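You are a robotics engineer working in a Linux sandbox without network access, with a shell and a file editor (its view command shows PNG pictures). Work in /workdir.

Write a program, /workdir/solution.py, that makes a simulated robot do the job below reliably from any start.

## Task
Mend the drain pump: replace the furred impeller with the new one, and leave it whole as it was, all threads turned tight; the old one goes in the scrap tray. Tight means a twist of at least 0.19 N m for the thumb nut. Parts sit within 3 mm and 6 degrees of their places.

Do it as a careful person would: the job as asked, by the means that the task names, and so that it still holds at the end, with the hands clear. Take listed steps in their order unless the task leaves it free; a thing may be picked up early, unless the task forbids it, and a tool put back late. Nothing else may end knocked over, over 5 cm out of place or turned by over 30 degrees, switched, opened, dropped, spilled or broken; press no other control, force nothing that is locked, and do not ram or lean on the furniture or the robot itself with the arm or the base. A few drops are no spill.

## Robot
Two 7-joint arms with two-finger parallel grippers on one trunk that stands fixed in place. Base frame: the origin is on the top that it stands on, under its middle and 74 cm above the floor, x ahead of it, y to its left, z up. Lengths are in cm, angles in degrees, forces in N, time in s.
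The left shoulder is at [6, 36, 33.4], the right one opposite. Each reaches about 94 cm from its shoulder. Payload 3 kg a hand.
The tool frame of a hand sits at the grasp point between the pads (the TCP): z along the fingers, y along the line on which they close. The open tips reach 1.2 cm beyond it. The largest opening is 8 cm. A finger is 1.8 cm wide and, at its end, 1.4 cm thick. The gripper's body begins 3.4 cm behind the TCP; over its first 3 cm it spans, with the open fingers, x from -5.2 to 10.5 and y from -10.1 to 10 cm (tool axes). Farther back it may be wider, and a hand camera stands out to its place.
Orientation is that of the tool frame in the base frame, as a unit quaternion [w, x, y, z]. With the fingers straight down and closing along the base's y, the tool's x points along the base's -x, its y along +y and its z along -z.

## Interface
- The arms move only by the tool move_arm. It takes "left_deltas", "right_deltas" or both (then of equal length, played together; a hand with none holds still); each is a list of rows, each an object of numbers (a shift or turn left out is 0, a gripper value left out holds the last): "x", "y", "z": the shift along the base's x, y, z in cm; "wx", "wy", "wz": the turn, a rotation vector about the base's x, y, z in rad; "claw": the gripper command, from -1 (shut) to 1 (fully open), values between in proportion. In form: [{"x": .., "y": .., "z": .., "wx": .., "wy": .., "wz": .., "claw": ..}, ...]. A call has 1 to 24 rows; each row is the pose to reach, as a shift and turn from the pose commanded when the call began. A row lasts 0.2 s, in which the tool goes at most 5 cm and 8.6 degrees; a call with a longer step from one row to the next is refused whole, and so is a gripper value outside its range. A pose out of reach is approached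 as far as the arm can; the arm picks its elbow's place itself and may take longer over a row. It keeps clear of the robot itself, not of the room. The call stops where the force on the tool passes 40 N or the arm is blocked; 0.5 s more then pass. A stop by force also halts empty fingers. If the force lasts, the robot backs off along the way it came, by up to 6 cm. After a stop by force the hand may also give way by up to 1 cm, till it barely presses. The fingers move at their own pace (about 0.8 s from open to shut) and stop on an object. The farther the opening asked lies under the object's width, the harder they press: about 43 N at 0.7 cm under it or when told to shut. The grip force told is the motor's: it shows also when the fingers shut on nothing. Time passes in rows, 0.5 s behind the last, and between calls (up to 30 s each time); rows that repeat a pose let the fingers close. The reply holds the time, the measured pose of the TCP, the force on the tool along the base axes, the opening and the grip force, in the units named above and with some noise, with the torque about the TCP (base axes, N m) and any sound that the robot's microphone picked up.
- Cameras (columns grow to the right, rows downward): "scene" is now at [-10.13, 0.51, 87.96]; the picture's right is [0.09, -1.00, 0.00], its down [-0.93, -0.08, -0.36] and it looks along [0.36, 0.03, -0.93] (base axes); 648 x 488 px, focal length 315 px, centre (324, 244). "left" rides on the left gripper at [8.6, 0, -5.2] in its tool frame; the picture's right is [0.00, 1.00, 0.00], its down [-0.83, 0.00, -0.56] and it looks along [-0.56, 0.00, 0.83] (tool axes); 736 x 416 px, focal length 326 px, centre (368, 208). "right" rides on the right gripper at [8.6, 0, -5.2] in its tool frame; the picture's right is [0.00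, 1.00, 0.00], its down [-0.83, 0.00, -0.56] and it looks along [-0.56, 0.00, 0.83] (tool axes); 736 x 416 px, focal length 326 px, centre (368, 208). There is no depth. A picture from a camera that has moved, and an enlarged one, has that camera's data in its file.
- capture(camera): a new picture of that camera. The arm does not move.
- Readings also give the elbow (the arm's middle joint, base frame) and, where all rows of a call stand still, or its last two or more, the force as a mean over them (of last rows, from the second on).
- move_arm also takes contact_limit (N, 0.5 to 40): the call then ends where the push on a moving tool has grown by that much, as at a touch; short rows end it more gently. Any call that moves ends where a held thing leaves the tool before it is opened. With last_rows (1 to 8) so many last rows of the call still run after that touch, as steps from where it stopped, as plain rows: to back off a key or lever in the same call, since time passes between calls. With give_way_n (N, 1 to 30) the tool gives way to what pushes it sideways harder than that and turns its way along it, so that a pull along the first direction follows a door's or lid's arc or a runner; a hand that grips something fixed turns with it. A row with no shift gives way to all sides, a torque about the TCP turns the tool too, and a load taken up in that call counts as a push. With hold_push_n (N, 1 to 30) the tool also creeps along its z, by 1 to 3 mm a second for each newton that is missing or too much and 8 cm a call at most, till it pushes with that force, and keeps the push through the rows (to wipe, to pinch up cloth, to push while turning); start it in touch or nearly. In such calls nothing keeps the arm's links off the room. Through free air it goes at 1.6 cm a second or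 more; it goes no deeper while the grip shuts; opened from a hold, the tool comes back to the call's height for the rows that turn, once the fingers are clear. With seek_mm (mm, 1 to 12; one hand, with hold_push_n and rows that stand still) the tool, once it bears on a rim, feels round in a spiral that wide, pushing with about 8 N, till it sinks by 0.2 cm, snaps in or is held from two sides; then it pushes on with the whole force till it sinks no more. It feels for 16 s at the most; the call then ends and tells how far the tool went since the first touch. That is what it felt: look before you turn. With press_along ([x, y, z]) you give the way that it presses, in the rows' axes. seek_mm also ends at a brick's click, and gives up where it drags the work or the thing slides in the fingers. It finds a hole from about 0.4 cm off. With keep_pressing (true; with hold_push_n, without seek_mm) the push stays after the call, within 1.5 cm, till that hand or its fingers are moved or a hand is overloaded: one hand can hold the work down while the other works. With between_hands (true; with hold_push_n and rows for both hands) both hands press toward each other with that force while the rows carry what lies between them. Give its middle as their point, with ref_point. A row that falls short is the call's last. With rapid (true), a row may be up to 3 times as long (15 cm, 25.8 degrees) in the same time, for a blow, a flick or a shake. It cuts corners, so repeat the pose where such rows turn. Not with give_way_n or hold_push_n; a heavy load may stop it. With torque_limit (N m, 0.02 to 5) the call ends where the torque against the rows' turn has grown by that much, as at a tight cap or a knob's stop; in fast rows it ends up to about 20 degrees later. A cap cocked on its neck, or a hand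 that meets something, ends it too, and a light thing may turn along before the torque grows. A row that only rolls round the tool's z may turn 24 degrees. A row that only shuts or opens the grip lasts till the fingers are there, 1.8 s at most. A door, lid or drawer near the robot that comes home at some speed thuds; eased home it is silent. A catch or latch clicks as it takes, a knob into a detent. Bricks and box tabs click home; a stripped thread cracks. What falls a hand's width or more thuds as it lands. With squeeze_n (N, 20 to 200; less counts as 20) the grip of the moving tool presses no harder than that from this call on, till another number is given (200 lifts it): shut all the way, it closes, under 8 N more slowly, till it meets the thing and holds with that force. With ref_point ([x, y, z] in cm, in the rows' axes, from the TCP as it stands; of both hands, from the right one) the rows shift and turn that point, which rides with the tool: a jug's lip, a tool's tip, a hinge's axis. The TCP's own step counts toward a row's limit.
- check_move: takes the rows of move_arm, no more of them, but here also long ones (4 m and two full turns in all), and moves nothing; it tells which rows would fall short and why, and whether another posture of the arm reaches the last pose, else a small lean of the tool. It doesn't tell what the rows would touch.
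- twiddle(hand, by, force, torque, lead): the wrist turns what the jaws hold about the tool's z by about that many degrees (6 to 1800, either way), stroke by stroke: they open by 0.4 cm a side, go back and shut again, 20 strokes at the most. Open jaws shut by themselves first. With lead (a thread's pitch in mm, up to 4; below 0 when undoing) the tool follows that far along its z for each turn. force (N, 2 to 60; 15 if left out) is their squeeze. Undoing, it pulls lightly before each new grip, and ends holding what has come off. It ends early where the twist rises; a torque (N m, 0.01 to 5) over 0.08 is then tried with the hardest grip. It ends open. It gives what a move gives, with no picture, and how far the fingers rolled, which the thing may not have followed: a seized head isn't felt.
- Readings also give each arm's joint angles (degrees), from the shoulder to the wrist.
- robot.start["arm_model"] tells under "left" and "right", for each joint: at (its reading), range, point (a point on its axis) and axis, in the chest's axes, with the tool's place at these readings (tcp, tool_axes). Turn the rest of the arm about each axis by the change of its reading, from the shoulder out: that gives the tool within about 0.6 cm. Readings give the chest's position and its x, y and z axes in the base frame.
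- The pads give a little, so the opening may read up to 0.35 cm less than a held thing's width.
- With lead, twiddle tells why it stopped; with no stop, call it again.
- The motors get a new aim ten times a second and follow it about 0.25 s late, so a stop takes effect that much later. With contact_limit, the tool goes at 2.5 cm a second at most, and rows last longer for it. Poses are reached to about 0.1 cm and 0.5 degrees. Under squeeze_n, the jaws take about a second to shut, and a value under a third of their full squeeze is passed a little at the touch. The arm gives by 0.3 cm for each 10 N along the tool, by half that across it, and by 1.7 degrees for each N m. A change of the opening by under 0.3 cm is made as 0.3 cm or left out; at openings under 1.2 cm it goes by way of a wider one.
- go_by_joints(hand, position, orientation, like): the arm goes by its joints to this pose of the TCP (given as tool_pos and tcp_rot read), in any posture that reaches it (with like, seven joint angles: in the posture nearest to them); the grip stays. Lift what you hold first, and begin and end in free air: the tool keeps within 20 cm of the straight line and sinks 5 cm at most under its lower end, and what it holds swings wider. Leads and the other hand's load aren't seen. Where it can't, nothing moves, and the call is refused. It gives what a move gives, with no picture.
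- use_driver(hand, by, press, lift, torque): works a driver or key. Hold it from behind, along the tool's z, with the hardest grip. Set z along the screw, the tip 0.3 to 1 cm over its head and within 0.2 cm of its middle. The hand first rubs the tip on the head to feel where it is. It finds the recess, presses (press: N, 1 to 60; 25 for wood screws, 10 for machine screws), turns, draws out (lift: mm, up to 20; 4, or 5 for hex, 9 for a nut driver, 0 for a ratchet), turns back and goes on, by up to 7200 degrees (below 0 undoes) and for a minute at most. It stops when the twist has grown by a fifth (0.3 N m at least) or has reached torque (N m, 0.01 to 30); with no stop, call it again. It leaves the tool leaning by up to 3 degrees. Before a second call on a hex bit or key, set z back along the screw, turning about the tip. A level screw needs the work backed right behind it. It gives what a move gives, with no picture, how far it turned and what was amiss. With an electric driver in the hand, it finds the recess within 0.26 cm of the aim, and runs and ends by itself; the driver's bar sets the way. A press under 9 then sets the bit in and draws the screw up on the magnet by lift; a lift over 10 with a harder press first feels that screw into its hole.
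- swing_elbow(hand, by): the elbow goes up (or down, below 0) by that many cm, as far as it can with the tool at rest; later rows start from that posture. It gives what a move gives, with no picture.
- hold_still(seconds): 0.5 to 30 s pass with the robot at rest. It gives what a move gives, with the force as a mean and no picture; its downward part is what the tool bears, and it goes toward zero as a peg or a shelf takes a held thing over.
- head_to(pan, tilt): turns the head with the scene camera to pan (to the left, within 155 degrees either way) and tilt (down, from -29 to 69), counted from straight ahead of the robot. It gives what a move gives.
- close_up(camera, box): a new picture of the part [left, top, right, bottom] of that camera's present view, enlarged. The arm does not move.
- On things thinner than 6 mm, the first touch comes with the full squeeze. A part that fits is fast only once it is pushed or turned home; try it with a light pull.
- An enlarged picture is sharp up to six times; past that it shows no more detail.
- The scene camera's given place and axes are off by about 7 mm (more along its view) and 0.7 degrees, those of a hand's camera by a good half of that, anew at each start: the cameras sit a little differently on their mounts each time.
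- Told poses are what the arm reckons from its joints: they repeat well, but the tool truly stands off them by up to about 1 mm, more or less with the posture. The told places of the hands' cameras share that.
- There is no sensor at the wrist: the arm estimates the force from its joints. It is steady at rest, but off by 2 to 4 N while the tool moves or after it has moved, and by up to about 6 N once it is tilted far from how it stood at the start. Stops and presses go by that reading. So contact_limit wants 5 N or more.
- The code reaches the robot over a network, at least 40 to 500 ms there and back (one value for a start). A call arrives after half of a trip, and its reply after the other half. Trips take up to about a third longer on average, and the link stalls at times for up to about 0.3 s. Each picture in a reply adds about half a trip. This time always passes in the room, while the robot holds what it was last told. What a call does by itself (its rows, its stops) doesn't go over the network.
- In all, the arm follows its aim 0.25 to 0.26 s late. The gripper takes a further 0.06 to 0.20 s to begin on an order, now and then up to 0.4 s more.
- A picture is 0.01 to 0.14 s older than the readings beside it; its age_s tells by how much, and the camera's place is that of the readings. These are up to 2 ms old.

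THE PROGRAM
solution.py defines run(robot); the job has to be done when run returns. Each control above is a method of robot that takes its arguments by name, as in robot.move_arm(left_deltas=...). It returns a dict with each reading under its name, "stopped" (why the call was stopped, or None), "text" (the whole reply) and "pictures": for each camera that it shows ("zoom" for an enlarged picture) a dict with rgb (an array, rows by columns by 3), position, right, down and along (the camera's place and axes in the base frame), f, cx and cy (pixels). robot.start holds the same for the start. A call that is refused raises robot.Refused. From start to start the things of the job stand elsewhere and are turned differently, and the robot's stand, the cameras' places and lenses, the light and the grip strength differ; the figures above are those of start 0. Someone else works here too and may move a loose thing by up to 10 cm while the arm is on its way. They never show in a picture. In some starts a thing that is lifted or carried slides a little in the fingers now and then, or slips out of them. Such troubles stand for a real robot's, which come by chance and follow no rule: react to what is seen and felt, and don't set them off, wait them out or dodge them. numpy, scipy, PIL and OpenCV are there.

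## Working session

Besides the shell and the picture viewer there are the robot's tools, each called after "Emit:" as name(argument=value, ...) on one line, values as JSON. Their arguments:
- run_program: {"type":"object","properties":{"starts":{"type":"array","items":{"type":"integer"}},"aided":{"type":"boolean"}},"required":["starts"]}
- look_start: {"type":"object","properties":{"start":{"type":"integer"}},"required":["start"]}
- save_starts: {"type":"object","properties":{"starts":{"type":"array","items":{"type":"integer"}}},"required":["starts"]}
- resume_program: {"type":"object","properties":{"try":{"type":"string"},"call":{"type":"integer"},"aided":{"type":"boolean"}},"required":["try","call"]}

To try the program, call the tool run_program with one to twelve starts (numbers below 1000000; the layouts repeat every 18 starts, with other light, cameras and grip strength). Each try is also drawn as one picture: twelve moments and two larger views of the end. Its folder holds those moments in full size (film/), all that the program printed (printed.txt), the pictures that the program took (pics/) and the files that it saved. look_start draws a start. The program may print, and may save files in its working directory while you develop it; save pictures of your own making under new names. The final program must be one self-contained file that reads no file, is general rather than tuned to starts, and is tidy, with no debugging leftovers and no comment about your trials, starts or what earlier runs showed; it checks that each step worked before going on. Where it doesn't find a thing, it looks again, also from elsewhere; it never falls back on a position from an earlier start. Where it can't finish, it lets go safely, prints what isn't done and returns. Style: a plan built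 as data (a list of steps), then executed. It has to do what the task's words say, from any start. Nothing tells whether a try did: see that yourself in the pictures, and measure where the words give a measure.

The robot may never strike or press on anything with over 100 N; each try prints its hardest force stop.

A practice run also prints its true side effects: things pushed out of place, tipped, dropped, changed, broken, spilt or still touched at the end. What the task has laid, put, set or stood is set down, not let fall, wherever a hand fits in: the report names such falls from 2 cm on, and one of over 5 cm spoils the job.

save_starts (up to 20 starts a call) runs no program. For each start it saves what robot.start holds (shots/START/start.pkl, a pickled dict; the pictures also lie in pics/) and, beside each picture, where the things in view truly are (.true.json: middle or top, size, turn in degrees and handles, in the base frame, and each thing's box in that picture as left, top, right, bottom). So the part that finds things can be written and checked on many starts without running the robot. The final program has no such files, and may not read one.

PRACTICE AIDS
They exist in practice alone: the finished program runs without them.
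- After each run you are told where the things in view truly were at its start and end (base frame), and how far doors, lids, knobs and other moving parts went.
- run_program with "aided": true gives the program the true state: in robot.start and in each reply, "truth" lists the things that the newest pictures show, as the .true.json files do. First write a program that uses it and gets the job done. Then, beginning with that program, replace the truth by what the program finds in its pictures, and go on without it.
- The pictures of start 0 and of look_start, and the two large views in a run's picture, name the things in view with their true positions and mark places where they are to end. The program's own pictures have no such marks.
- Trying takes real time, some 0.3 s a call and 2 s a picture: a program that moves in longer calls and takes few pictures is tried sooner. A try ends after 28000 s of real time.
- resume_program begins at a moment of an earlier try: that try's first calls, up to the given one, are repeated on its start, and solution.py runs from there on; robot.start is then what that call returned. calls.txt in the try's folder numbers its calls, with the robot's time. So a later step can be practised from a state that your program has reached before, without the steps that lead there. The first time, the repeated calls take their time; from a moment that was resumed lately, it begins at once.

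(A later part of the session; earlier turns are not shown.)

```bash
cd /workdir && cat my/p/a_geometry.py my/p/b_things.py
```

```text
"""Mend the drain pump: swap its furred impeller for the new one.

The job is the list PLAN at the end of this file, which run() works through step by step.
Things are found in the hand cameras' pictures, first roughly by their colours and then exactly by
fitting their shapes to edges. Lengths are in cm, angles in degrees, forces in N; poses are 4 x 4 matrices.
"""
import contextlib
import itertools
import math
import re

import cv2
import numpy as np
from scipy.spatial.transform import Rotation


class Trouble(Exception):
    """Something did not go as it should; the step is then taken up again."""


# ---------------------------------------------------------------- poses

def pose(xyz=(0, 0, 0), turn=None):
    T = np.eye(4)
    T[:3, 3] = xyz
    if turn is not None:
        T[:3, :3] = turn
    return T


def rot(axis, degrees):
    return Rotation.from_euler(axis, degrees, degrees=True).as_matrix()


def upright(x=0.0, y=0.0, z=0.0, yaw=0.0):
    return pose((x, y, z), rot("z", yaw))


def pointing_down(yaw, pitch=0.0, roll=0.0):
    """The tool's turn with the fingers down and the camera looking toward yaw; pitch lifts the camera."""
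    return rot("ZXY", (yaw, roll, 180 + pitch))


def nudge(six):
    """A small motion: a shift, and a rotation vector in degrees."""
    return pose(six[:3], Rotation.from_rotvec(six[3:], degrees=True).as_matrix())


def inverse(T):
    return pose(-T[:3, :3].T @ T[:3, 3], T[:3, :3].T)


def apply(T, points):
    return np.asarray(points, float) @ T[:3, :3].T + T[:3, 3]


def apply_all(poses, points):
    return np.einsum("...ij,mj->...mi", poses[..., :3, :3], points) + poses[..., None, :3, 3]


def raised(T, by):
    return pose((0, 0, by)) @ T


def unit(vectors):
    return vectors / (np.linalg.norm(vectors, axis=-1, keepdims=True) + 1e-12)


def wrapped(degrees, period=360):
    return (degrees + period / 2) % period - period / 2


def yaw_of(T):
    return math.degrees(math.atan2(T[1, 0], T[0, 0]))


def apart(A, B):
    """The distance and the angle between poses."""
    cosine = (np.sum(A[..., :3, :3] * B[..., :3, :3], axis=(-2, -1)) - 1) / 2
    return np.linalg.norm(A[..., :3, 3] - B[..., :3, 3], axis=-1), np.degrees(np.arccos(np.clip(cosine, -1, 1)))


def is_near(A, B, length, angle):
    return np.logical_and(*(found <= most for found, most in zip(apart(A, B), (length, angle))))


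def tilt_of(T):
    """How far a pose's z axis is from pointing up."""
    return np.degrees(np.arccos(T[..., 2, 2].clip(-1, 1)))


def circle(radius, z, count, at=(0, 0)):
    a = 2 * math.pi * (np.arange(count) + 0.5) / count
    return np.c_[at[0] + radius * np.cos(a), at[1] + radius * np.sin(a), np.full(count, z)]


def lattice(xs, ys, zs):
    return np.array(list(itertools.product(xs, ys, zs)), float)


def segment(a, b, gap):
    """Points along a line, with its direction at each."""
    a, b = np.array(a, float), np.array(b, float)
    count = max(1, int(np.linalg.norm(b - a) / gap))
    return a + (np.arange(count)[:, None] + 0.5) / count * (b - a), np.tile(unit(b - a), (count, 1))


# ---------------------------------------------------------------- shapes
# In its own frame a shape tells its edges as seen from an eye, which points it hides from that eye,
# and how far points are from it. A body is a pair: a list of shapes and a pose.

SKIN = 0.03
FAR = 99.0


class Lines:
    """Edges without any bulk."""

    def __init__(self, *ends):
        self.T, self.ends = np.eye(4), ends

    def edges(self, eye, gap):
        return [segment(a, b, gap) for a, b in self.ends]

    def hides(self, eye, points):
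        return False

    def distance(self, points):
        return FAR


class Ring(Lines):
    """A round edge without any bulk."""

    def __init__(self, radius, z, at=(0, 0, 0)):
        self.T, self.radius, self.z = pose(at), radius, z

    def edges(self, eye, gap):
        points = circle(self.radius, self.z, max(10, int(2 * math.pi * self.radius / gap)))
        return [(points, unit(np.cross((0, 0, 1), points)))]


class Rod:
    """A cylinder along z; rims are the heights at which it shows a round edge."""

    def __init__(self, radius, low, high, at=(0, 0, 0), turn=None, rims=(), sides=True):
        self.T, self.radius, self.low, self.high, self.rims, self.sides = pose(at, turn), radius, low, high, rims, sides

    def edges(self, eye, gap):
        found = [edge for z in self.rims for edge in Ring(self.radius, z).edges(eye, gap)]
        away = math.hypot(eye[0], eye[1])
        if self.sides and away > 1.5 * self.radius:
            for sign in (-1, 1):
                a = math.atan2(eye[1], eye[0]) + sign * math.acos(self.radius / away)
                x, y = self.radius * math.cos(a), self.radius * math.sin(a)
                found.append(segment((x, y, self.low), (x, y, self.high), gap))
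        return found

    def hides(self, eye, points):
        x, y, z = points.T
        dx, dy, dz = (eye - points).T
        square = dx * dx + dy * dy + 1e-12
        nearest = -(x * dx + y * dy) / square
        root = nearest ** 2 - (x * x + y * y - (self.radius - SKIN) ** 2) / square
        half = np.sqrt(np.maximum(root, 0))
        caps = (np.array([[self.low + SKIN], [self.high - SKIN]]) - z) / (dz + 1e-12)
        return np.maximum(nearest - half, caps.min(0)).clip(0) < np.minimum(nearest + half, caps.max(0)).clip(None, 1)

    def distance(self, points):
        across = np.hypot(points[..., 0], points[..., 1]) - self.radius
        along = np.maximum(self.low - points[..., 2], points[..., 2] - self.high)
        return np.hypot(across.clip(0), along.clip(0))


class Block:
    """A box; trim is the length of its rounded corners, and a plain box shows no edges."""

    def __init__(self, xs, ys, zs, at=(0, 0, 0), turn=None, trim=0.0, plain=False):
        self.T, self.trim, self.plain = pose(at, turn), trim, plain
        self.span = np.sort(np.array([xs, ys, zs], float), axis=1).T

    def edges(self, eye, gap):
        found = []
        for axis in range(0 if self.plain else 2 if self.trim else 3):
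            others = [(axis + 1) % 3, (axis + 2) % 3]
            for corner in itertools.product(*self.span[:, others].T):
                ends = self.span + [[self.trim], [-self.trim]]
                ends[:, others] = corner
                found.append(segment(*ends, gap))
        return found

    def hides(self, eye, points):
        t = ((self.span + [[SKIN], [-SKIN]])[:, None] - points) / (eye - points + 1e-12)
        return t.min(0).max(1).clip(0) < t.max(0).min(1).clip(None, 1)

    def distance(self, points):
        outside = np.maximum(self.span[0] - points, points - self.span[1]).clip(0)
        return np.sqrt(np.einsum("...i,...i", outside, outside))


def hidden(bodies, eye, points):
    out = np.zeros(len(points), bool)
    for shapes, T in bodies:
        for shape in shapes:
            back = inverse(T @ shape.T)
            out |= shape.hides(apply(back, eye), apply(back, points))
    return out


def distance(bodies, points):
    out = np.full(points.shape[:-1], FAR)
    for shapes, T in bodies:
        for shape in shapes:
            out = np.minimum(out, shape.distance(apply(inverse(T @ shape.T), points)))
    return out


def outline(shapes, T, eye, gap, others=()):
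    """The points and directions, in the body's own frame, of those edges that the eye sees."""
    found = [(apply(shape.T, points), along @ shape.T[:3, :3].T)
             for shape in shapes for points, along in shape.edges(apply(inverse(T @ shape.T), eye), gap)]
    points, along = (np.vstack(column) for column in zip(*found))
    seen = ~hidden([(shapes, T), *others], eye, apply(T, points))
    return points[seen], along[seen]


# ---------------------------------------------------------------- the things of the job

class Thing:
    """Something with a shape and marks (points that do or don't show a colour); it looks the same again when turned
    by its symmetry. Its pose is kept relative to what carries it: the pump, the tray, an arm, or None for the bench."""

    def __init__(self, name, shapes, marks, radius, symmetry=360):
        self.name, self.shapes, self.marks, self.radius, self.symmetry = name, shapes, marks, radius, symmetry
        self.carrier, self.offset, self.lost = None, None, True

    @property
    def T(self):
        return self.offset if self.carrier is None else self.carrier.T @ self.offset

    @property
    def body(self):
        return self.shapes, self.T

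    def stand(self, T, carrier=None):
        self.carrier, self.offset = carrier, T if carrier is None else inverse(carrier.T) @ T
        self.lost = False

    def least_turned(self, T):
        """Of the poses that look the same as T, the one that is turned least from where the thing was."""
        return T @ upright(yaw=self.symmetry * round(wrapped(yaw_of(self.T) - yaw_of(T)) / self.symmetry))


class Grip:
    """Tool poses that take a part by one feature, the best first; what the jaws then read, and their opening around it."""

    def __init__(self, width, opening, grasps):
        self.width, self.opening, self.grasps = width, opening, np.array(grasps)


def from_above(height, spins=range(0, 360, 15), pitches=range(-45, 46, 15)):
    """Grasps on a part's axis that keep the finger tips at the same level however the hand is pitched."""
    turns = [pointing_down(spin, pitch) for pitch in sorted(pitches, key=abs) for spin in spins]
    return [pose((0, 0, height - FINGER_TIP[2] + np.abs(turn[2]) @ FINGER_TIP), turn) for turn in turns]


def from_all_sides(*points, spins=range(0, 360, 15)):
    """Grasps that have one of these points between the pads, at their middle or nearer to their ends and edges."""
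    turns = [pointing_down(spin, pitch) for pitch in range(0, 360, 15) for spin in spins]
    on_pads = [(x, 0, z) for z in (0, 0.35, 0.7) for x in (0, 0.45, -0.45)]
    return [pose(point - turn @ on_pad, turn) for on_pad in on_pads for point in points for turn in turns]


class Part(Thing):
    """A part of the pump, with its origin under its middle.

    seats: its poses on the pump that are all alike; play: how far it may be off them across and along its axis;
    pull: the most that it may take to lift it there; grips: the usual one, then those for a part that has fallen.
    """

    def __init__(self, name, shapes, marks, radius, symmetry, colour, seats, play, pull, grips):
        super().__init__(name, shapes, marks, radius, symmetry)
        self.colour, self.seats, self.play, self.pull = colour, np.array(seats), play, pull
        self.grips, self.grip, self.askew = grips, grips[0], False
        self.hull = np.vstack([outline(shapes, np.eye(4), eye, 1.0)[0] for eye in FAR * np.vstack([np.eye(3), -np.eye(3)])])
        self.hull = np.unique(self.hull.round(1), axis=0)

    @property
    def centre(self):
        return apply(self.T, self.hull.mean(0))

    @property
    def level(self):
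        """Whether it stands upright on the bench or on what carries it."""
        return tilt_of(self.offset) < 4 and (self.carrier is not None or self.offset[2, 3] < 0.25)


class Nut(Part):
    @property
    def thread_left(self):
        """How far the nut is, on its stud, from being right down."""
        return self.offset[2, 3] - NUT_SEAT

    def tool(self, yaw, T=None):
        return pose(apply(self.T if T is None else T, self.grips[0].grasps[0, :3, 3]), pointing_down(yaw))


STUD_Y, SHAFT_SEAT, HOUSING_SEAT, PLATE_SEAT, NUT_SEAT = 4.6, 7.7, 7.0, 10.7, 11.1
THREAD_PITCH, THREAD_LENGTH = 0.1, 0.6
TRAY_FLOOR, FOOT_TOP = 0.4, 0.8
FINGER_TIP = (0.9, 0, 1.2)
COIL = [Block((2.5, 5.8), (-2.5, 2.5), (0.6, 5))]
PUMP_FOOT = [Block((-4.7, 5.7), (-8.2, 8.2), (0, FOOT_TOP))]


def make_pump():
    """Its origin is on the bench under the shaft, the outlet points along -x and the studs stand on y."""
    shapes = [Block((-5, 6.03), (-8.52, 8.52), (0, 0.58), trim=0.3),
              Block((-3.37, 3.37), (-5.96, 5.96), (6.3, 7), trim=1.6),
              Block((-5.6, -3.3), (-2.8, 1.2), (6.3, 7), plain=True),
              Block((-3, 5.8), (-2.5, 2.5), (0.6, 5), plain=True),
              Block((-2.5, 2.5), (-4.3, 4.3), (0.6, 6.4), plain=True),
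              Ring(0.6, SHAFT_SEAT), Rod(0.3, SHAFT_SEAT, 8.86), Ring(0.18, 9.11)]
    shapes += [Ring(0.39, 0.98, (x, y, 0)) for x in (-3.6, 4.6) for y in (-7.2, 7.2)]
    shapes += [Block((-5, -4), ys, (7, 9.4), plain=True) for ys in ((-2.6, -1.8), (0.2, 1))]
    for at in ((0, STUD_Y, 0), (0, -STUD_Y, 0)):
        shapes += [Rod(0.625, 7, PLATE_SEAT, at), Rod(0.3, PLATE_SEAT, 11.76, at), Ring(0.27, 11.96, at)]
    marks = {"green": lattice((-4.4, -2.2, 0.5, 3, 5.4), (-7.7, 7.7), [0.6]),
             "brass": np.vstack([circle(0.7, 12.5, 5, (0, y)) for y in (-STUD_Y, STUD_Y)]),
             "cream": lattice((-3.6, -4.6, -5.5), [-0.8], [9.3]),
             "not green": np.vstack([lattice((-3, 4), (-9.5, 9.5), [0.3]), lattice((-6, 7), (-7, 7), [0.3])])}
    return Thing("pump", shapes, marks, 10.5)


def make_nut(name, y):
    shapes = [Rod(1.25, 0.4, 1.4, rims=[0.4, 1.4]), Rod(0.66, 0, 0.4, rims=[0]), Ring(0.45, 0), Ring(0.3, 1.4)]
    marks = {"brass": circle(0.75, 1.3, 12), "not brass": circle(1.9, 0.8, 8)}
    seats = [upright(0, y, NUT_SEAT, yaw) for yaw in range(0, 360, 15)]
    grips = [Grip(2.37, 3.0, from_above(1.5)), Grip(2.37, 3.3, from_all_sides((0, 0, 0.9), (0, 0, 0.55)))]
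    return Nut(name, shapes, marks, 1.3, 1, "brass", seats, play=(0.015, 0.3), pull=10, grips=grips)


def make_plate():
    shapes = [Block((-2.2, 2.2), (-6, 6), (0, 0.4), trim=0.05), Ring(1.38, 0.4)]
    shapes += [Ring(0.36, 0.4, (0, y, 0)) for y in (-STUD_Y, STUD_Y)]
    shapes += [Block((1.91 * s, 2.2 * s), (-2.18, 2.18), (0.2, 1.7), trim=0.05) for s in (-1, 1)]
    marks = {"edge": np.vstack([lattice((-2.2, 2.2), (-5.5, -4.5, -3.5, 3.5, 4.5, 5.5), [0.3]),
                                lattice((-1.5, -0.5, 0.5, 1.5), (-6, 6), [0.3]), lattice((-2.05, 2.05), (-1.5, 0, 1.5), [1.7]),
                                lattice([0], (-1.38, 1.38, -STUD_Y, STUD_Y), [0.4])]),
             "not edge": np.vstack([lattice((-1.1, 1.1), (-4.6, 4.6), [0.4]), lattice((-3.4, 3.4), (-5, 5), [0]),
                                    lattice([0], (-7.2, 7.2), [0])])}
    across = from_all_sides((0, 0, 1.3), (0, -1.8, 1.3), (0, 1.8, 1.3), (0, -4.5, 0.2), (0, 4.5, 0.2), spins=(90, 270))
    by_a_tab = from_all_sides((-2.05, 0, 1.3), (2.05, 0, 1.3), spins=(0, 180))
    grips = [Grip(4.33, 6.5, from_above(1.77, spins=(90, 270))), Grip(4.35, 6.5, across + by_a_tab)]
    seats = [upright(z=PLATE_SEAT)]
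    return Part("clamp plate", shapes, marks, 6.4, 180, "grey", seats, play=(0.12, 0.04), pull=15, grips=grips)


def make_housing():
    shapes = [Rod(2.855, 0, 3.7, rims=[0, 3.7]), Rod(1.3, 3.7, 5.65), Ring(0.974, 5.8),
              Rod(0.955, 2.7, 6, (0, -0.8, 1.61), rot("y", -90), rims=[6])]
    marks = {"cream": np.vstack([circle(2.3, 3.7, 10), lattice((-3.6, -4.3, -5, -5.6), [-0.8], [2])]),
             "not cream": circle(4.2, 2.5, 10)[[0, 1, 2, 3, 7, 8, 9]]}
    grips = [Grip(2.45, 4.2, from_above(5.15)), Grip(2.45, 4.6, from_all_sides((0, 0, 5))),
             Grip(5.6, 8, from_all_sides((0, 0, 1.85)))]
    seats = [upright(z=HOUSING_SEAT)]
    return Part("pump housing", shapes, marks, 6.2, 360, "cream", seats, play=(0.1, 0.06), pull=15, grips=grips)


def make_impeller(name, colour):
    shapes = [Rod(2, 0, 0.2, rims=[0, 0.2]), Rod(0.75, 0, 1.17, sides=False), Rod(0.75, 1.17, 2.38), Ring(0.65, 2.5)]
    shapes += [Block((0.7, 1.94), (-0.1, 0.1), (0.1, 1.17), turn=rot("z", 90 + 60 * k)) for k in range(6)]
    marks = {colour: np.vstack([circle(1.45, 0.5, 10), circle(0.35, 2.3, 3)]), "not " + colour: circle(2.7, 0.6, 8)}
    seats = [upright(z=SHAFT_SEAT, yaw=yaw) for yaw in range(0, 360, 60)]
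    grips = [Grip(1.39, 3.0, from_above(2.65)), Grip(3.9, 6.0, from_all_sides((0, 0, 0.5))),
             Grip(1.39, 2.6, from_above(2.65, range(0, 360, 5), range(-60, 61, 5)))]
    return Part(name, shapes, marks, 2.0, 60, colour, seats, play=(0.02, 0.3), pull=38, grips=grips)


def make_tray():
    shapes = [Block((-5.6, 5.6), (-4.1, 4.1), (0, TRAY_FLOOR), plain=True)]
    shapes += [Block((-6.4, 6.4), (4.4 * s, 5 * s), (0, 3), plain=True) for s in (-1, 1)]
    shapes += [Block((5.9 * s, 6.5 * s), (-4.9, 4.9), (0, 3), plain=True) for s in (-1, 1)]

    def frame(x, y):
        return np.vstack([lattice((-x, x), (-3, 0, 3), [3]), lattice((-4.5, -1.5, 1.5, 4.5), (-y, y), [3])])
    marks = {"red": np.vstack([frame(5.9, 4.4), lattice((-2, 2), [0], [1])]), "not red": frame(7.2, 5.7)}
    return Thing("scrap tray", shapes, marks, 8.2, 180)


def make_leaflet():
    """A tent of card; its printed face looks along -y."""
    slope = rot("x", 63.2)
    shapes = [Block((-21, 21), (0, 29.7), (-0.2, 0), (0, -9.65, 0), slope, trim=0.05),
              Block((-21, 21), (-3, 9.65), (0, 13), plain=True), Block((-21, 21), (2, 7), (0, 22), plain=True)]

    def on_face(*places):
        return apply(pose((0, -9.65, 0), slope), [(across, up, 0) for across, up in places])
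    marks = {"green": on_face((-17.5, 19.5), (-14, 17.8), (-11.5, 19), (-7.5, 5), (-1, 3), (2, 4.5), (6.3, 10), (6.3, 4),
                              (6.3, 7), (18.3, 10), (18.3, 7), (18.3, 3.7), (9, 11.2), (16, 11.2)),
             "blue": on_face((-4.7, 19.8), (-1.3, 25.2), (12.3, 6.8)),
             "paper": on_face(*itertools.product((-19.8, 20.1), (2, 9, 16, 23, 28.5)), (4, 28), (12, 28), (-10, 1), (10, 1))}
    return Thing("leaflet", shapes, marks, 23.0)
```

```bash
cd /workdir && cat my/p/c_vision.py my/p/d_arm.py
```

```text
# ---------------------------------------------------------------- seeing

# Hue and strength are the angle and length of (log(red / green), log(blue / green)) against the picture's middle tone.
# Each colour: hue, its tolerance, least and most strength.
COLOURS = {"red": (-3, 28, 0.5, 9), "brass": (-80, 20, 0.28, 9), "tan": (-60, 25, 0.2, 0.8), "cream": (-70, 30, 0.1, 0.35),
           "green": (-150, 35, 0.15, 9), "blue": (130, 32, 0.3, 9)}
SEEN, DIRECTIONS = 0.55, 8


class View:
    """A hand camera's picture, with the tool at this place and the jaws so wide; fix is how the camera sits on its mount."""

    def __init__(self, picture, place, width, fix):
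        axes = Rotation.from_matrix(np.array([picture["right"], picture["down"], picture["along"]], float).T)
        self.tool = pose(place, axes.as_matrix() @ CAMERA_MOUNT[:3, :3].T)
        self.mount, self.hand = self.tool @ CAMERA_MOUNT, (finger_shapes(width), self.tool)
        self.cam, self.width = self.mount @ fix, width
        self.focal, self.centre = picture["f"], np.array([picture["cx"], picture["cy"]], float)
        self.size = np.array(picture["rgb"].shape[1::-1])
        smooth = cv2.GaussianBlur(picture["rgb"].astype(np.float32), (0, 0), 1.0)
        self.tone, levels = np.log(smooth + 20), np.log(smooth + 10)
        self.grain = max(float(np.median(np.abs(np.diff(self.tone, axis=1)).mean(2))), 0.0025)
        chroma = levels[..., [0, 2]] - levels[..., [1]]
        red, blue = np.moveaxis(chroma - np.median(chroma, axis=(0, 1)), 2, 0)
        self.hue, self.strength = np.degrees(np.arctan2(blue, red)), np.hypot(red, blue)
        self.light = levels[..., 1] - np.median(levels[..., 1])

    def project(self, points, cam=None):
        local = apply(inverse(self.cam if cam is None else cam), points)
        return local[..., :2] / np.maximum(local[..., 2:], 0.5) * self.focal + self.centre

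    def inside(self, uv, margin=4):
        return np.all((uv > margin) & (uv < self.size - margin), axis=-1)

    def shows(self, points, bodies):
        return self.inside(self.project(points)) & ~hidden([self.hand, *bodies], self.cam[:3, 3], points)

    def likeness(self, kind):
        """How much each pixel looks like a colour, like paper or like an edge, from 0 to 1."""
        if kind in COLOURS:
            hue, tolerance, least, most = COLOURS[kind]
            strong = np.minimum(2.5 * self.strength / least - 1.6, 4 - 3 * self.strength / most).clip(0, 1)
            return strong * np.exp(-(wrapped(self.hue - hue) / tolerance) ** 4)
        if kind == "grey":
            return (2 - self.strength / 0.11).clip(0, 1)
        if kind == "paper":
            return self.likeness("grey") * np.clip(self.light * 4, 0, 1)
        slope = np.sqrt(sum(np.square(d).mean(2) for d in np.gradient(self.tone, axis=(0, 1)))) / self.grain
        return cv2.dilate(np.clip(slope / 4 - 0.5, 0, 1), np.ones((3, 3)))

    def edge_maps(self):
        """For each direction, how near each pixel is to an edge that faces that way, rather than to clutter."""
        dv, du = np.gradient(self.tone, axis=(0, 1))
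        slope = np.sqrt((du * du + dv * dv).mean(2)) + 1e-6
        edge, maps = np.clip(slope / self.grain / 3 - 0.7, 0, 1), []
        for k in range(DIRECTIONS):
            cos, sin = math.cos(k * math.pi / DIRECTIONS), math.sin(k * math.pi / DIRECTIONS)
            facing = np.square(du * cos + dv * sin).mean(2) / slope ** 2
            maps.append(cv2.GaussianBlur(cv2.dilate(edge * facing ** 5, np.ones((5, 5))), (0, 0), 1.5))
        return np.array(maps) - 0.5 * np.mean(maps, axis=0)

    def uncovered(self, bodies):
        """The pixels in which none of these bodies shows."""
        v, u = np.mgrid[2:self.size[1]:4, 2:self.size[0]:4]
        rays = np.c_[(np.c_[u.ravel(), v.ravel()] - self.centre) / self.focal, np.ones(u.size)]
        covered = hidden([self.hand, *bodies], self.cam[:3, 3], apply(self.cam, 200 * rays)).reshape(u.shape)
        return 1 - cv2.resize(cv2.dilate(covered.astype(np.float32), np.ones((3, 3))), tuple(self.size))

    def steps_near(self, uv, normals, reach):
        """The places and strengths of the steps in tone along each normal."""
        offsets = np.arange(-reach - 2, reach + 3, dtype=float)
        profile = 0
        for side in (-2, 0, 2):
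            at = (uv + side * normals[:, ::-1] * [1, -1] - 0.5)[:, None] + offsets[:, None] * normals[:, None]
            profile += cv2.remap(self.tone, at.astype(np.float32), None, cv2.INTER_LINEAR, borderMode=cv2.BORDER_REPLICATE) / 3
        slope = np.sqrt(np.square(profile[:, 2:] - profile[:, :-2]).mean(2)) / 2 / self.grain
        before, here, after = slope[:, :-2], slope[:, 1:-1], slope[:, 2:]
        peak = (here >= before) & (here > after) & (here > 2.5)
        places = offsets[2:-2] + 0.5 * (before - after) / np.minimum(before - 2 * here + after, -1e-9) * peak
        return places, np.where(peak, here / (here + 6), 0)


def sweep(thing, views, bodies, middle, reach, step):
    """The upright pose within reach of middle at which the thing's marks match best, and how well: 1 for each view."""
    evidence = []
    for view in views:
        uncovered = view.uncovered(bodies)
        for kind, points in thing.marks.items():
            likeness = view.likeness(kind.removeprefix("not "))
            evidence.append((view, points, (-likeness if kind.startswith("not ") else 1.25 * likeness - 0.25) * uncovered))
    count = sum(len(points) for kind, points in thing.marks.items() if not kind.startswith("not "))

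    def best_of(middle, reach, step, yaws):
        offsets = np.arange(-reach, reach + step / 2, step)
        places = middle + lattice(offsets, offsets, [0])
        scores = np.zeros((len(yaws), len(places)))
        for (k, yaw), (view, points, match) in itertools.product(enumerate(yaws), evidence):
            uv = view.project(places[:, None] + points @ rot("z", yaw).T) - 0.5
            scores[k] += cv2.remap(match, uv.astype(np.float32), None, cv2.INTER_LINEAR).sum(1) / count
        k, i = np.unravel_index(scores.argmax(), scores.shape)
        near = (scores[k] >= scores[k, i] - 0.02) & (np.linalg.norm(places - places[i], axis=1) < 1)
        return places[near].mean(0), yaws[k], scores[k, i]

    turn = math.degrees(step / thing.radius)
    place, yaw, _ = best_of(np.array(middle, float), reach, step, np.arange(0, thing.symmetry, max(turn, 4)))
    place, yaw, score = best_of(place, 2 * step, step / 4, yaw + np.arange(-6, 7))
    return upright(*place, yaw), score


def orientations(part, least, most):
    """Evenly spread turns of a part with its tilt between these bounds."""
    spins = np.arange(0, part.symmetry, 60 / part.radius)
    return [rot("ZYZ", (toward, tilt, spin - toward)) for tilt in range(least, most + 1, 20) for spin in spins
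            for toward in np.linspace(0, 360, max(1, round(16 * math.sin(math.radians(tilt)))), endpoint=False)]


def scan(part, views, turns, middle, supports, cover, reach, step=0.6):
    """Rough poses near middle, the likeliest first, at which a part may lie on the bench or on the supports."""
    centre, offsets = part.hull.mean(0), np.arange(-reach, reach + step / 2, step)
    places = middle + lattice(offsets, offsets, np.arange(step, 15, step))
    gaps = distance(supports, places)
    wanted = (gaps > 0.1) & (np.minimum(gaps, places[:, 2]) < 3.5)
    places, gaps, evidence, found = places[wanted], gaps[wanted], [], []
    for view in views:
        maps = np.concatenate([view.edge_maps(), [view.likeness(part.colour) - 0.3]]) * view.uncovered(cover)
        local = apply(inverse(view.cam), places).astype(np.float32)
        evidence.append((view, np.vstack(maps).astype(np.float32), local, view.shows(places, supports + cover)))
    for turn in turns:
        height = -((part.hull - centre) @ turn[2]).min()
        lies = (places[:, 2] > height - step / 2) & ((places[:, 2] < height + step / 2) | (gaps < min(height, 2.5) + step))
        T, scores = pose(middle - turn @ centre, turn), np.zeros(len(places))
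        for view, maps, local, shown in evidence:
            points, along = outline(part.shapes, T, view.cam[:3, 3], 0.25)
            some = np.linspace(0, len(points) - 1, 48).astype(int)
            points, along, inner = points[some], along[some], np.arange(48) % 4 == 0
            du, dv = (view.project(apply(T, points + 0.01 * along)) - view.project(apply(T, points))).T
            layers = np.where(inner, DIRECTIONS, np.round(np.arctan2(du, -dv) / math.pi * DIRECTIONS) % DIRECTIONS)
            spokes = np.where(inner[:, None], 0.7, 1) * (points - centre) @ turn.T @ view.cam[:3, :3]
            x, y, z = (local[lies & shown, axis, None] + spokes[:, axis].astype(np.float32) for axis in range(3))
            if len(z):
                u, v = x / z * view.focal + (view.centre[0] - 0.5), y / z * view.focal + (view.centre[1] - 0.5)
                v = v.clip(0, view.size[1] - 1) + layers * view.size[1]
                matches = cv2.remap(maps, u.astype(np.float32), v.astype(np.float32), cv2.INTER_NEAREST)
                scores[lies & shown] += matches.mean(1) - 0.15
        for _ in range(3):
            best = scores.argmax()
            found.append((scores[best], pose(places[best] - turn @ centre, turn)))
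            scores[np.abs(places - places[best]).max(1) < 2] = 0
    return [T for _, T in sorted(found, key=lambda pair: -pair[0])]


def fit(terms, spread, start=None, reaches=(8, 5, 3, 2)):
    """Fit outlines to edges. A term is (view, shapes, place, other bodies), where place(x) gives the camera's and the
    body's pose. spread is how far each number in x may be from 0. Gives x and the share of the outlines found."""
    spread = np.asarray(spread, float)
    x = np.zeros(len(spread)) if start is None else start
    for reach in reaches:
        found = []
        for view, shapes, place, others in terms:
            cam, T = place(x)
            gap = 5 * apart(cam, T)[0] / view.focal
            points, along = outline(shapes, T, cam[:3, 3], gap, [view.hand, *others])
            keep = view.inside(view.project(apply(T, points), cam))
            if keep.sum() < 15:
                continue
            points, along = points[keep], along[keep]
            uv = view.project(apply(T, points), cam)
            normals = unit(view.project(apply(T, points + 0.01 * along), cam) - uv)[:, ::-1] * [-1, 1]
            moved = [view.project(apply(T, points), cam) for cam, T in map(place, x + np.diag(spread / 100))]
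            slopes = 100 * ((np.array(moved) - uv) * normals).sum(2).T
            found.append((slopes, *view.steps_near(uv, normals, reach)))
        if not found:
            return x, 0.0
        slopes, places, strengths = (np.concatenate(column) for column in zip(*found))
        change = np.zeros(len(x))
        for width in np.geomspace(reach / 2, max(reach / 5, 0.6), 8):
            pull = strengths * np.exp(-0.5 * ((places - (slopes @ change)[:, None]) / width) ** 2)
            pull /= (pull.sum(1, keepdims=True) + 0.15) * 4 * width ** 2
            change = np.linalg.solve(slopes.T @ (slopes * pull.sum(1, keepdims=True)) + np.eye(len(x)),
                                     slopes.T @ (pull * places).sum(1) - x / spread)
        x = x + change * spread
    return x, ((np.abs(places - (slopes @ change)[:, None]) < 1.3) & (strengths > 0)).any(1).mean()


def best_fit(terms, spread, tries, enough):
    """Fit from scattered starts until enough of the outline lies on edges."""
    starts = np.random.default_rng(0).normal(size=(tries, len(spread))) * spread
    starts[0] = 0
    best = None
    for start in starts:
        x, support = fit(terms, spread, start)
        if best is None or support > best[1]:
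            best = x, support
        if best[1] >= enough:
            break
    return best


def fit_body(views, shapes, T, others, spread, tries=1, enough=0.75):
    """The pose near T at which a body fits the pictures, and the share of its outline found there."""
    terms = [(view, shapes, lambda x, view=view: (view.cam, T @ nudge(x)), others) for view in views]
    x, support = best_fit(terms, spread, tries, enough)
    return T @ nudge(x), support


# ---------------------------------------------------------------- the arms

CAMERA_MOUNT = pose((8.626, 0, -5.183), rot("y", -34.2) @ rot("z", 90))
UPPER_ARM, FOREARM, FOREARM_RADIUS, WRIST_OFFSET, HAND_LENGTH = 32.66, 39.28, 5.5, 8.8, 21.04
FOREARM_BALLS = ((0, 0), (0.15, 0), (0.3, 0), (0.45, 0), (0, 7.5), (0.2, 7.5))
WRIST_SWING, LEAST_BEND = 155, -8
SHOULDER_JOINT, ELBOW_JOINT = 0, 3
TRAVEL_STEP, TURN_STEP, ROLL_STEP, SWING_STEP, ROWS = 3.0, 8.0, 23.0, 15.0, 24
SHUT, WIDE = 0.0, 8.0
FEEL, CREEP, GIVE = 8.0, 0.1, 0.015

ROBOT_FRONT = 13
POST = [Rod(4.7, 0, 6), Rod(2.2, 0, 9), Block((-10, 8), (-2.5, 2.5), (8.5, 10.5)), Rod(2.2, 0, 80, (0, 0, 10), rot("y", -11))]
BASES = [shape for side in (-1, 1) for shape in (
    Block((-9.4, ROBOT_FRONT), (27 * side, 45 * side), (0, 5)),
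    Rod(7, 0, 24, (6, 36 * side, 0)), Rod(7.5, 24, 41, (6, 36 * side, 0)))]


def finger_shapes(width):
    return [shape for s in (-1, 1) for shape in (
        Block((-0.85, 0.85), (s * (width / 2 + 0.05), s * (width / 2 + 1.4)), (-0.55, 1), plain=True),
        Block((-1, 1), (s * (width / 2 + 1), s * (width / 2 + 2.6)), (-3.4, -0.6), plain=True))]


def pad_edges(width):
    """The edges of the finger pads as the hand's own camera sees them."""
    return [Lines(((0.88, inner, 0.97), (0.88, outer, 0.97)), ((0.88, outer, 0.8), (0.88, outer, -0.52)),
                  ((-0.88, inner, -0.52), (-0.88, outer * 0.98, -0.52)), ((-0.88, inner, -0.52), (-0.88, inner, 0.1)))
            for inner, outer in ((s * width / 2, s * (width / 2 + 0.925)) for s in (-1, 1))]


def pad_term(view, fix):
    """The term that fits the finger pads, for a camera that sits on its mount about as fix says."""
    return view, pad_edges(view.width), lambda x: (view.mount @ fix @ nudge(x[:6]), view.tool), []


def camera_fixes(view):
    """The ways in which the camera may sit on its mount, by the finger pads in its picture; the likeliest first."""
    starts = lattice(*np.outer((0.25, 0.25, 0.4), range(-3, 4)))
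    fits = [fit([pad_term(view, np.eye(4))], (0.3, 0.3, 0.5, 0.01, 0.01, 0.01), np.r_[start, 0, 0, 0]) for start in starts]
    fits.sort(key=lambda found: -found[1])
    shifts = []
    for x, support in fits:
        if support > fits[0][1] - 0.15 and all(np.linalg.norm(x[:3] - shift) > 0.2 for shift in shifts):
            shifts.append(x[:3])
    return [pose(shift) for shift in shifts[:5]]


def hand_balls(opening):
    """The hand as balls in the tool frame: their middles and radii."""
    def on_fingers(xs, outs, zs):
        return lattice(xs, np.outer((-1, 1), np.add(outs, opening / 2)).ravel(), zs)
    groups = [(on_fingers((-0.47, 0.47), (0.43, 1), (0.77, -0.05)), 0.45), (on_fingers([0], [1.2], [-1.2]), 1.0),
              (on_fingers([0], [1.7], [-2.6]), 1.0), (lattice((-1.2, 1.2), np.linspace(-9.1, 9.1, 11), [-4.4]), 1.05),
              (lattice([0], np.linspace(-8, 8, 7), [-8]), 2.5), (lattice([-4], (-0.5, 0.5), (-6, -8)), 1.5),
              (lattice((8.5, 10), (-0.5, 0.5), (-5.6, -7.6)), 1.25), (lattice([5], [0], [-9]), 2.5),
              (lattice([0], [0], (-13, -18, -23, -27)), 5.0), (lattice([4.4], [4.4], [-14.5]), 3.0)]
    return np.vstack([middles for middles, _ in groups]), np.concatenate([np.full(len(middles), r) for middles, r in groups])


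def room_below(tools, opening):
    """How far the hand may sink from each tool pose before it is all but on the bench."""
    middles, radii = hand_balls(opening)
    tips = tools[..., 2, 3] - np.abs(tools[..., 2, :3]) @ np.add(FINGER_TIP, (0, opening / 2 + 1.4, 0))
    others = apply_all(tools, middles[radii >= 1])[..., 2] - radii[radii >= 1]
    return np.minimum(tips - 0.1, others.min(-1) - 0.4)


def most_upright(part, grasp):
    """The pose, tipped as little as the hand allows and on the bench or just over it, in which this grasp can leave a part."""
    turns = Rotation.from_rotvec(np.outer(range(-175, 181, 5), grasp[:3, 1]), degrees=True).as_matrix()
    poses = np.array([pose((0, 0, -(part.hull @ turn[2]).min()), turn) for turn in turns])
    gaps = -room_below(poses @ grasp, part.grip.opening).clip(None, 0)
    best = np.where((gaps < 1.2) & (tilt_of(poses @ grasp) > 101), tilt_of(poses) + 15 * gaps, np.inf).argmin()
    return raised(poses[best], gaps[best] + 0.01 * (gaps[best] > 0))


def stretch(start, goal, step=TRAVEL_STEP):
    """Evenly spaced poses on the straight way to a goal that is turned by less than half a turn."""
    length, angle = apart(start, goal)
    count = max(1, math.ceil(length / step), math.ceil(angle / TURN_STEP))
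    turn = Rotation.from_matrix(goal[:3, :3] @ start[:3, :3].T).as_rotvec()
    return [pose(start[:3, 3] + share * (goal - start)[:3, 3], Rotation.from_rotvec(share * turn).as_matrix() @ start[:3, :3])
            for share in np.arange(1, count + 1) / count]


def rolling(start, degrees, rise=0.0, step=ROLL_STEP):
    """Poses that turn a downward tool about the upright; above 0 undoes a right-hand thread."""
    count = max(1, math.ceil(abs(degrees) / step))
    return [raised(start, share * rise) @ upright(yaw=-share * degrees) for share in np.arange(1, count + 1) / count]


class Arm:
    """One arm with its gripper and camera. T is where the tool is, aim where it was last told to be."""

    def __init__(self, robot, side):
        self.robot, self.side, self.sign = robot, side, 1 if side == "left" else -1
        self.model, self.chest = robot.start["arm_model"][side], np.array(robot.start["chest position"])
        self.shoulder = self.chest + self.model["point"][0]
        self.fix, self.calibrated, self.refused = np.eye(4), False, []
        self.read(robot.start)
        self.aim = self.T

    def ask(self, control, **arguments):
        try:
            return getattr(self.robot, control)(**arguments)
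        except self.robot.Refused as refusal:
            raise Trouble(f"{control} was refused: {refusal}") from refusal

    def read(self, reply):
        def value(name):
            return reply[f"{self.side}_{name}"]
        w, x, y, z = value("tcp_rot")
        self.T = pose(value("tool_pos"), Rotation.from_quat((x, y, z, w)).as_matrix())
        self.width, self.joints = value("width"), np.array(value("joint angles"))
        self.force, self.twist = np.array(value("contact_force")), value("ft_torque")[2]

    @property
    def yaw(self):
        return self.angles(self.aim)[0]

    def look(self):
        """Take a picture. The tool has to hang free: its pose is also taken as its aim."""
        view = View(self.ask("capture", camera=self.side)["pictures"][self.side], self.T[:3, 3], self.width, self.fix)
        self.T = self.aim = view.tool
        return view

    def rows(self, poses, **extra):
        rows, last = [], np.zeros(3)
        for T in poses:
            turn = Rotation.from_matrix(T[:3, :3] @ self.aim[:3, :3].T).as_rotvec()
            last = min((turn + 2 * math.pi * k * unit(turn) for k in (0, -1)), key=lambda way: np.linalg.norm(way - last))
            numbers = map(float, [*(T - self.aim)[:3, 3], *last])
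            rows.append(dict(zip(("x", "y", "z", "wx", "wy", "wz"), numbers), **extra))
        return {f"{self.side}_deltas": rows}

    def move(self, poses, opening=None, **options):
        """Go through the poses. Gives True where a limit among the options ended the motion."""
        claw = {} if opening is None else {"claw": opening / 4 - 1}
        for first in range(0, len(poses), ROWS):
            some = poses[first:first + ROWS]
            reply = self.ask("move_arm", **self.rows(some, **claw), **options)
            self.read(reply)
            stop = reply["stopped"] or ("out of reach" if "out of reach" in reply["text"] else None)
            self.aim = self.T if stop else some[-1]
            if stop and ("as much as was asked" in stop or "by the amount asked" in stop):
                return True
            if stop and ("out of reach" in stop or "blocked" in stop):
                self.refused.append(some[-1])
            if stop:
                raise Trouble(f"the {self.side} arm was stopped: {stop}")
        return False

    def jaws(self, opening, **options):
        self.move([self.aim], opening, **options)

    def feel_to(self, *goals, limit=FEEL, step=0.5):
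        """Go straight from goal to goal, gently; gives True at a touch."""
        poses = [self.aim]
        for goal in goals:
            poses += stretch(poses[-1], goal, step)
        return self.move(poses[1:], contact_limit=limit)

    def come_down(self, tool, beyond=0.0, limit=FEEL):
        """Come straight down on a pose, making good the arm's own error shortly before; gives True at a touch."""
        for _ in range(2):
            if not self.feel_to(raised(tool, self.aim[2, 3] - tool[2, 3] - 0.3), raised(tool, 2.7), limit=limit):
                break
        else:
            return True
        self.aim = self.T
        return self.feel_to(raised(tool, 2.4), raised(tool, -beyond), limit=limit, step=0.2)

    def press(self, force, depth):
        """Creep straight down till the push reaches the force, then ease off; the aim sinks by the depth at most.
        How the arm bends sideways under the load is made good on the way."""
        place, idle = self.T[:3, 3], self.force
        for way, push in ((-1, force), (1, FEEL)):
            for _ in range(round(depth / CREEP)):
                if way * (self.force[2] - push) < 0:
                    break
                amends = (place - self.T[:3, 3] + GIVE * (self.force - idle)) * (1, 1, 0)
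                self.move(stretch(self.aim, raised(pose(amends) @ self.aim, way * CREEP), CREEP / 2.5))
        self.move([pose((place - self.aim[:3, 3]) * (1, 1, 0)) @ self.aim])

    def repose(self, control, **arguments):
        """Change the arm's posture with the tool at rest, if the robot will."""
        with contextlib.suppress(Trouble):
            self.read(self.ask(control, hand=self.side, **arguments))
            self.aim = self.T

    def take_posture(self, joints):
        orientation = np.roll(Rotation.from_matrix(self.aim[:3, :3]).as_quat(), 1)
        self.repose("go_by_joints", position=self.aim[:3, 3].tolist(), orientation=orientation.tolist(), like=joints.tolist())

    def first_short(self, poses):
        """The index of the first pose that the robot says it would not reach; their number if none."""
        some = np.unique(np.linspace(len(poses) - 1, 0, ROWS).round().astype(int))
        found = re.search(r"fall short: rows? (\d+)", self.ask("check_move", **self.rows([poses[k] for k in some]))["text"])
        return some[int(found.group(1)) - 1] if found else len(poses)

    def links(self, joints):
        """The tool's pose, and each joint's point and axis, at these joint angles."""
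        T, points, axes = pose(self.chest), [], []
        for point, axis, angle in zip(self.model["point"], self.model["axis"], np.radians(joints - self.model["at"])):
            points.append(apply(T, point))
            axes.append(T[:3, :3] @ axis)
            turn = cv2.Rodrigues(np.multiply(axis, angle))[0]
            T = T @ pose(point - turn @ point, turn)
        return T @ pose(self.model["tcp"], np.transpose(self.model["tool_axes"])), np.array(points), np.array(axes)

    @property
    def bodies(self):
        """The hand, the shoulder, the upper arm and the forearm as they stand now."""
        _, points, axes = self.links(self.joints)
        found = [([Block((-5.2, 10.5), (-10.1, 10), (-11, 1.2)), Rod(6, -31, -11)], self.T)]
        for start, end in (points[1] + np.outer((-7, 7), axes[1]), points[[1, 2]], points[[3, 5]]):
            turn = Rotation.align_vectors([end - start], [(0, 0, 1)])[0].as_matrix()
            found.append(([Rod(6, -5, np.linalg.norm(end - start) + 5)], pose(start, turn)))
        return found

    def slopes(self, joints):
        """The tool's pose at these joint angles, and how it shifts and turns with each of them."""
        T, points, axes = self.links(joints)
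        return T, np.c_[np.cross(axes, T[:3, 3] - points) / 100, axes].T

    def joints_along(self, poses, joints):
        """The joint angles at each pose, from these on, as the robot turns its joints as little as it can."""
        found = []
        for goal in poses:
            for share in (1 / 3, 1 / 2, 1):
                T, slopes = self.slopes(joints)
                gap = np.r_[(goal - T)[:3, 3] / 100, cv2.Rodrigues(goal[:3, :3] @ T[:3, :3].T)[0].ravel()]
                joints = joints + np.degrees(slopes.T @ np.linalg.solve(slopes @ slopes.T + 1e-5 * np.eye(6), share * gap))
            found.append(joints)
        return found

    def elbow_swing(self, way, steps=8):
        """The present joint angles, and then those that keep the tool at rest and take the elbow this way, step by step."""
        found, T = [self.joints], self.links(self.joints)[0]
        for _ in range(steps):
            joints = found[-1]
            idle = np.linalg.svd(self.slopes(joints)[1])[2][-1]
            idle *= np.sign((self.limbs(joints + idle)[1] - self.limbs(joints)[1]) @ way)
            found += self.joints_along([T], joints + SWING_STEP * idle)
        return found

    def limbs(self, joints):
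        """The two bends of the elbow, then the middles of the forearm's balls, at these joint angles."""
        _, points, axes = self.links(joints)
        return [*points[2:4], *(points[4] + share * (points[3] - points[4]) - aside * axes[5] for share, aside in FOREARM_BALLS)]

    def easy_yaw(self, places):
        """The yaw in the middle of the wrist's range, for a tool at each place."""
        out = places - self.shoulder
        return np.degrees(np.arctan2(out[..., 1], out[..., 0])) - 45 * self.sign

    def angles(self, tools):
        """Yaw, pitch and roll of tool poses, with the yaw counted within the wrist's range."""
        yaw, roll, pitch = Rotation.from_matrix(tools[..., :3, :3] @ rot("y", 180)).as_euler("ZXY", degrees=True).T
        easy = self.easy_yaw(tools[..., :3, 3])
        return easy + wrapped(yaw - easy), pitch, roll

    def crossing(self, start, goal, swing=False):
        """Poses from start to goal that keep the wrist in its range: straight, or swinging round the shoulder."""
        def numbers(T):
            x, y, z = T[:3, 3] - self.shoulder
            return np.array([*((math.hypot(x, y), math.atan2(y, x)) if swing else (x, y)), z, *self.angles(T)])

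        def tool(a, b, z, *angles):
            x, y = (a * math.cos(b), a * math.sin(b)) if swing else (a, b)
            return pose(self.shoulder + (x, y, z), pointing_down(*angles))

        fine = np.array([tool(*row) for row in np.linspace(numbers(start), numbers(goal), 25)])
        lengths, angles = apart(fine[1:], fine[:-1])
        count = max(1, math.ceil(24 * max(lengths.max() / TRAVEL_STEP, angles.max() / TURN_STEP)))
        return [tool(*row) for row in np.linspace(numbers(start), numbers(goal), count + 1)[1:]]

    def posture(self, tools, opening):
        """For many tool poses at once, with the elbow up: the balls that make up the hand and the forearm,
        the arm's stretch, and how far the hand is bent down from the forearm."""
        middles, radii = hand_balls(opening)
        hand, axis = apply_all(tools, middles), tools[:, :3, 2]
        out = tools[:, :3, 3] - HAND_LENGTH * axis - self.shoulder
        right = unit(np.cross(axis, out))
        out -= WRIST_OFFSET * np.cross(right, axis)
        span, way = np.linalg.norm(out, axis=1, keepdims=True), unit(out)
        along = (span ** 2 + UPPER_ARM ** 2 - FOREARM ** 2) / (2 * span)
        elbow = along * way + np.sqrt(np.maximum(UPPER_ARM ** 2 - along ** 2, 0)) * unit((0, 0, 1) - way[:, 2:] * way)
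        forearm = np.stack([out + share * (elbow - out) + aside * right for share, aside in FOREARM_BALLS], axis=1)
        bend = np.degrees(np.arcsin((np.cross(axis, unit(out - elbow)) * unit(np.cross(way, (0, 0, 1)))).sum(1)))
        balls = np.concatenate([hand, self.shoulder + forearm], axis=1)
        return balls, np.r_[radii, [FOREARM_RADIUS] * len(FOREARM_BALLS)], span[:, 0], bend
```

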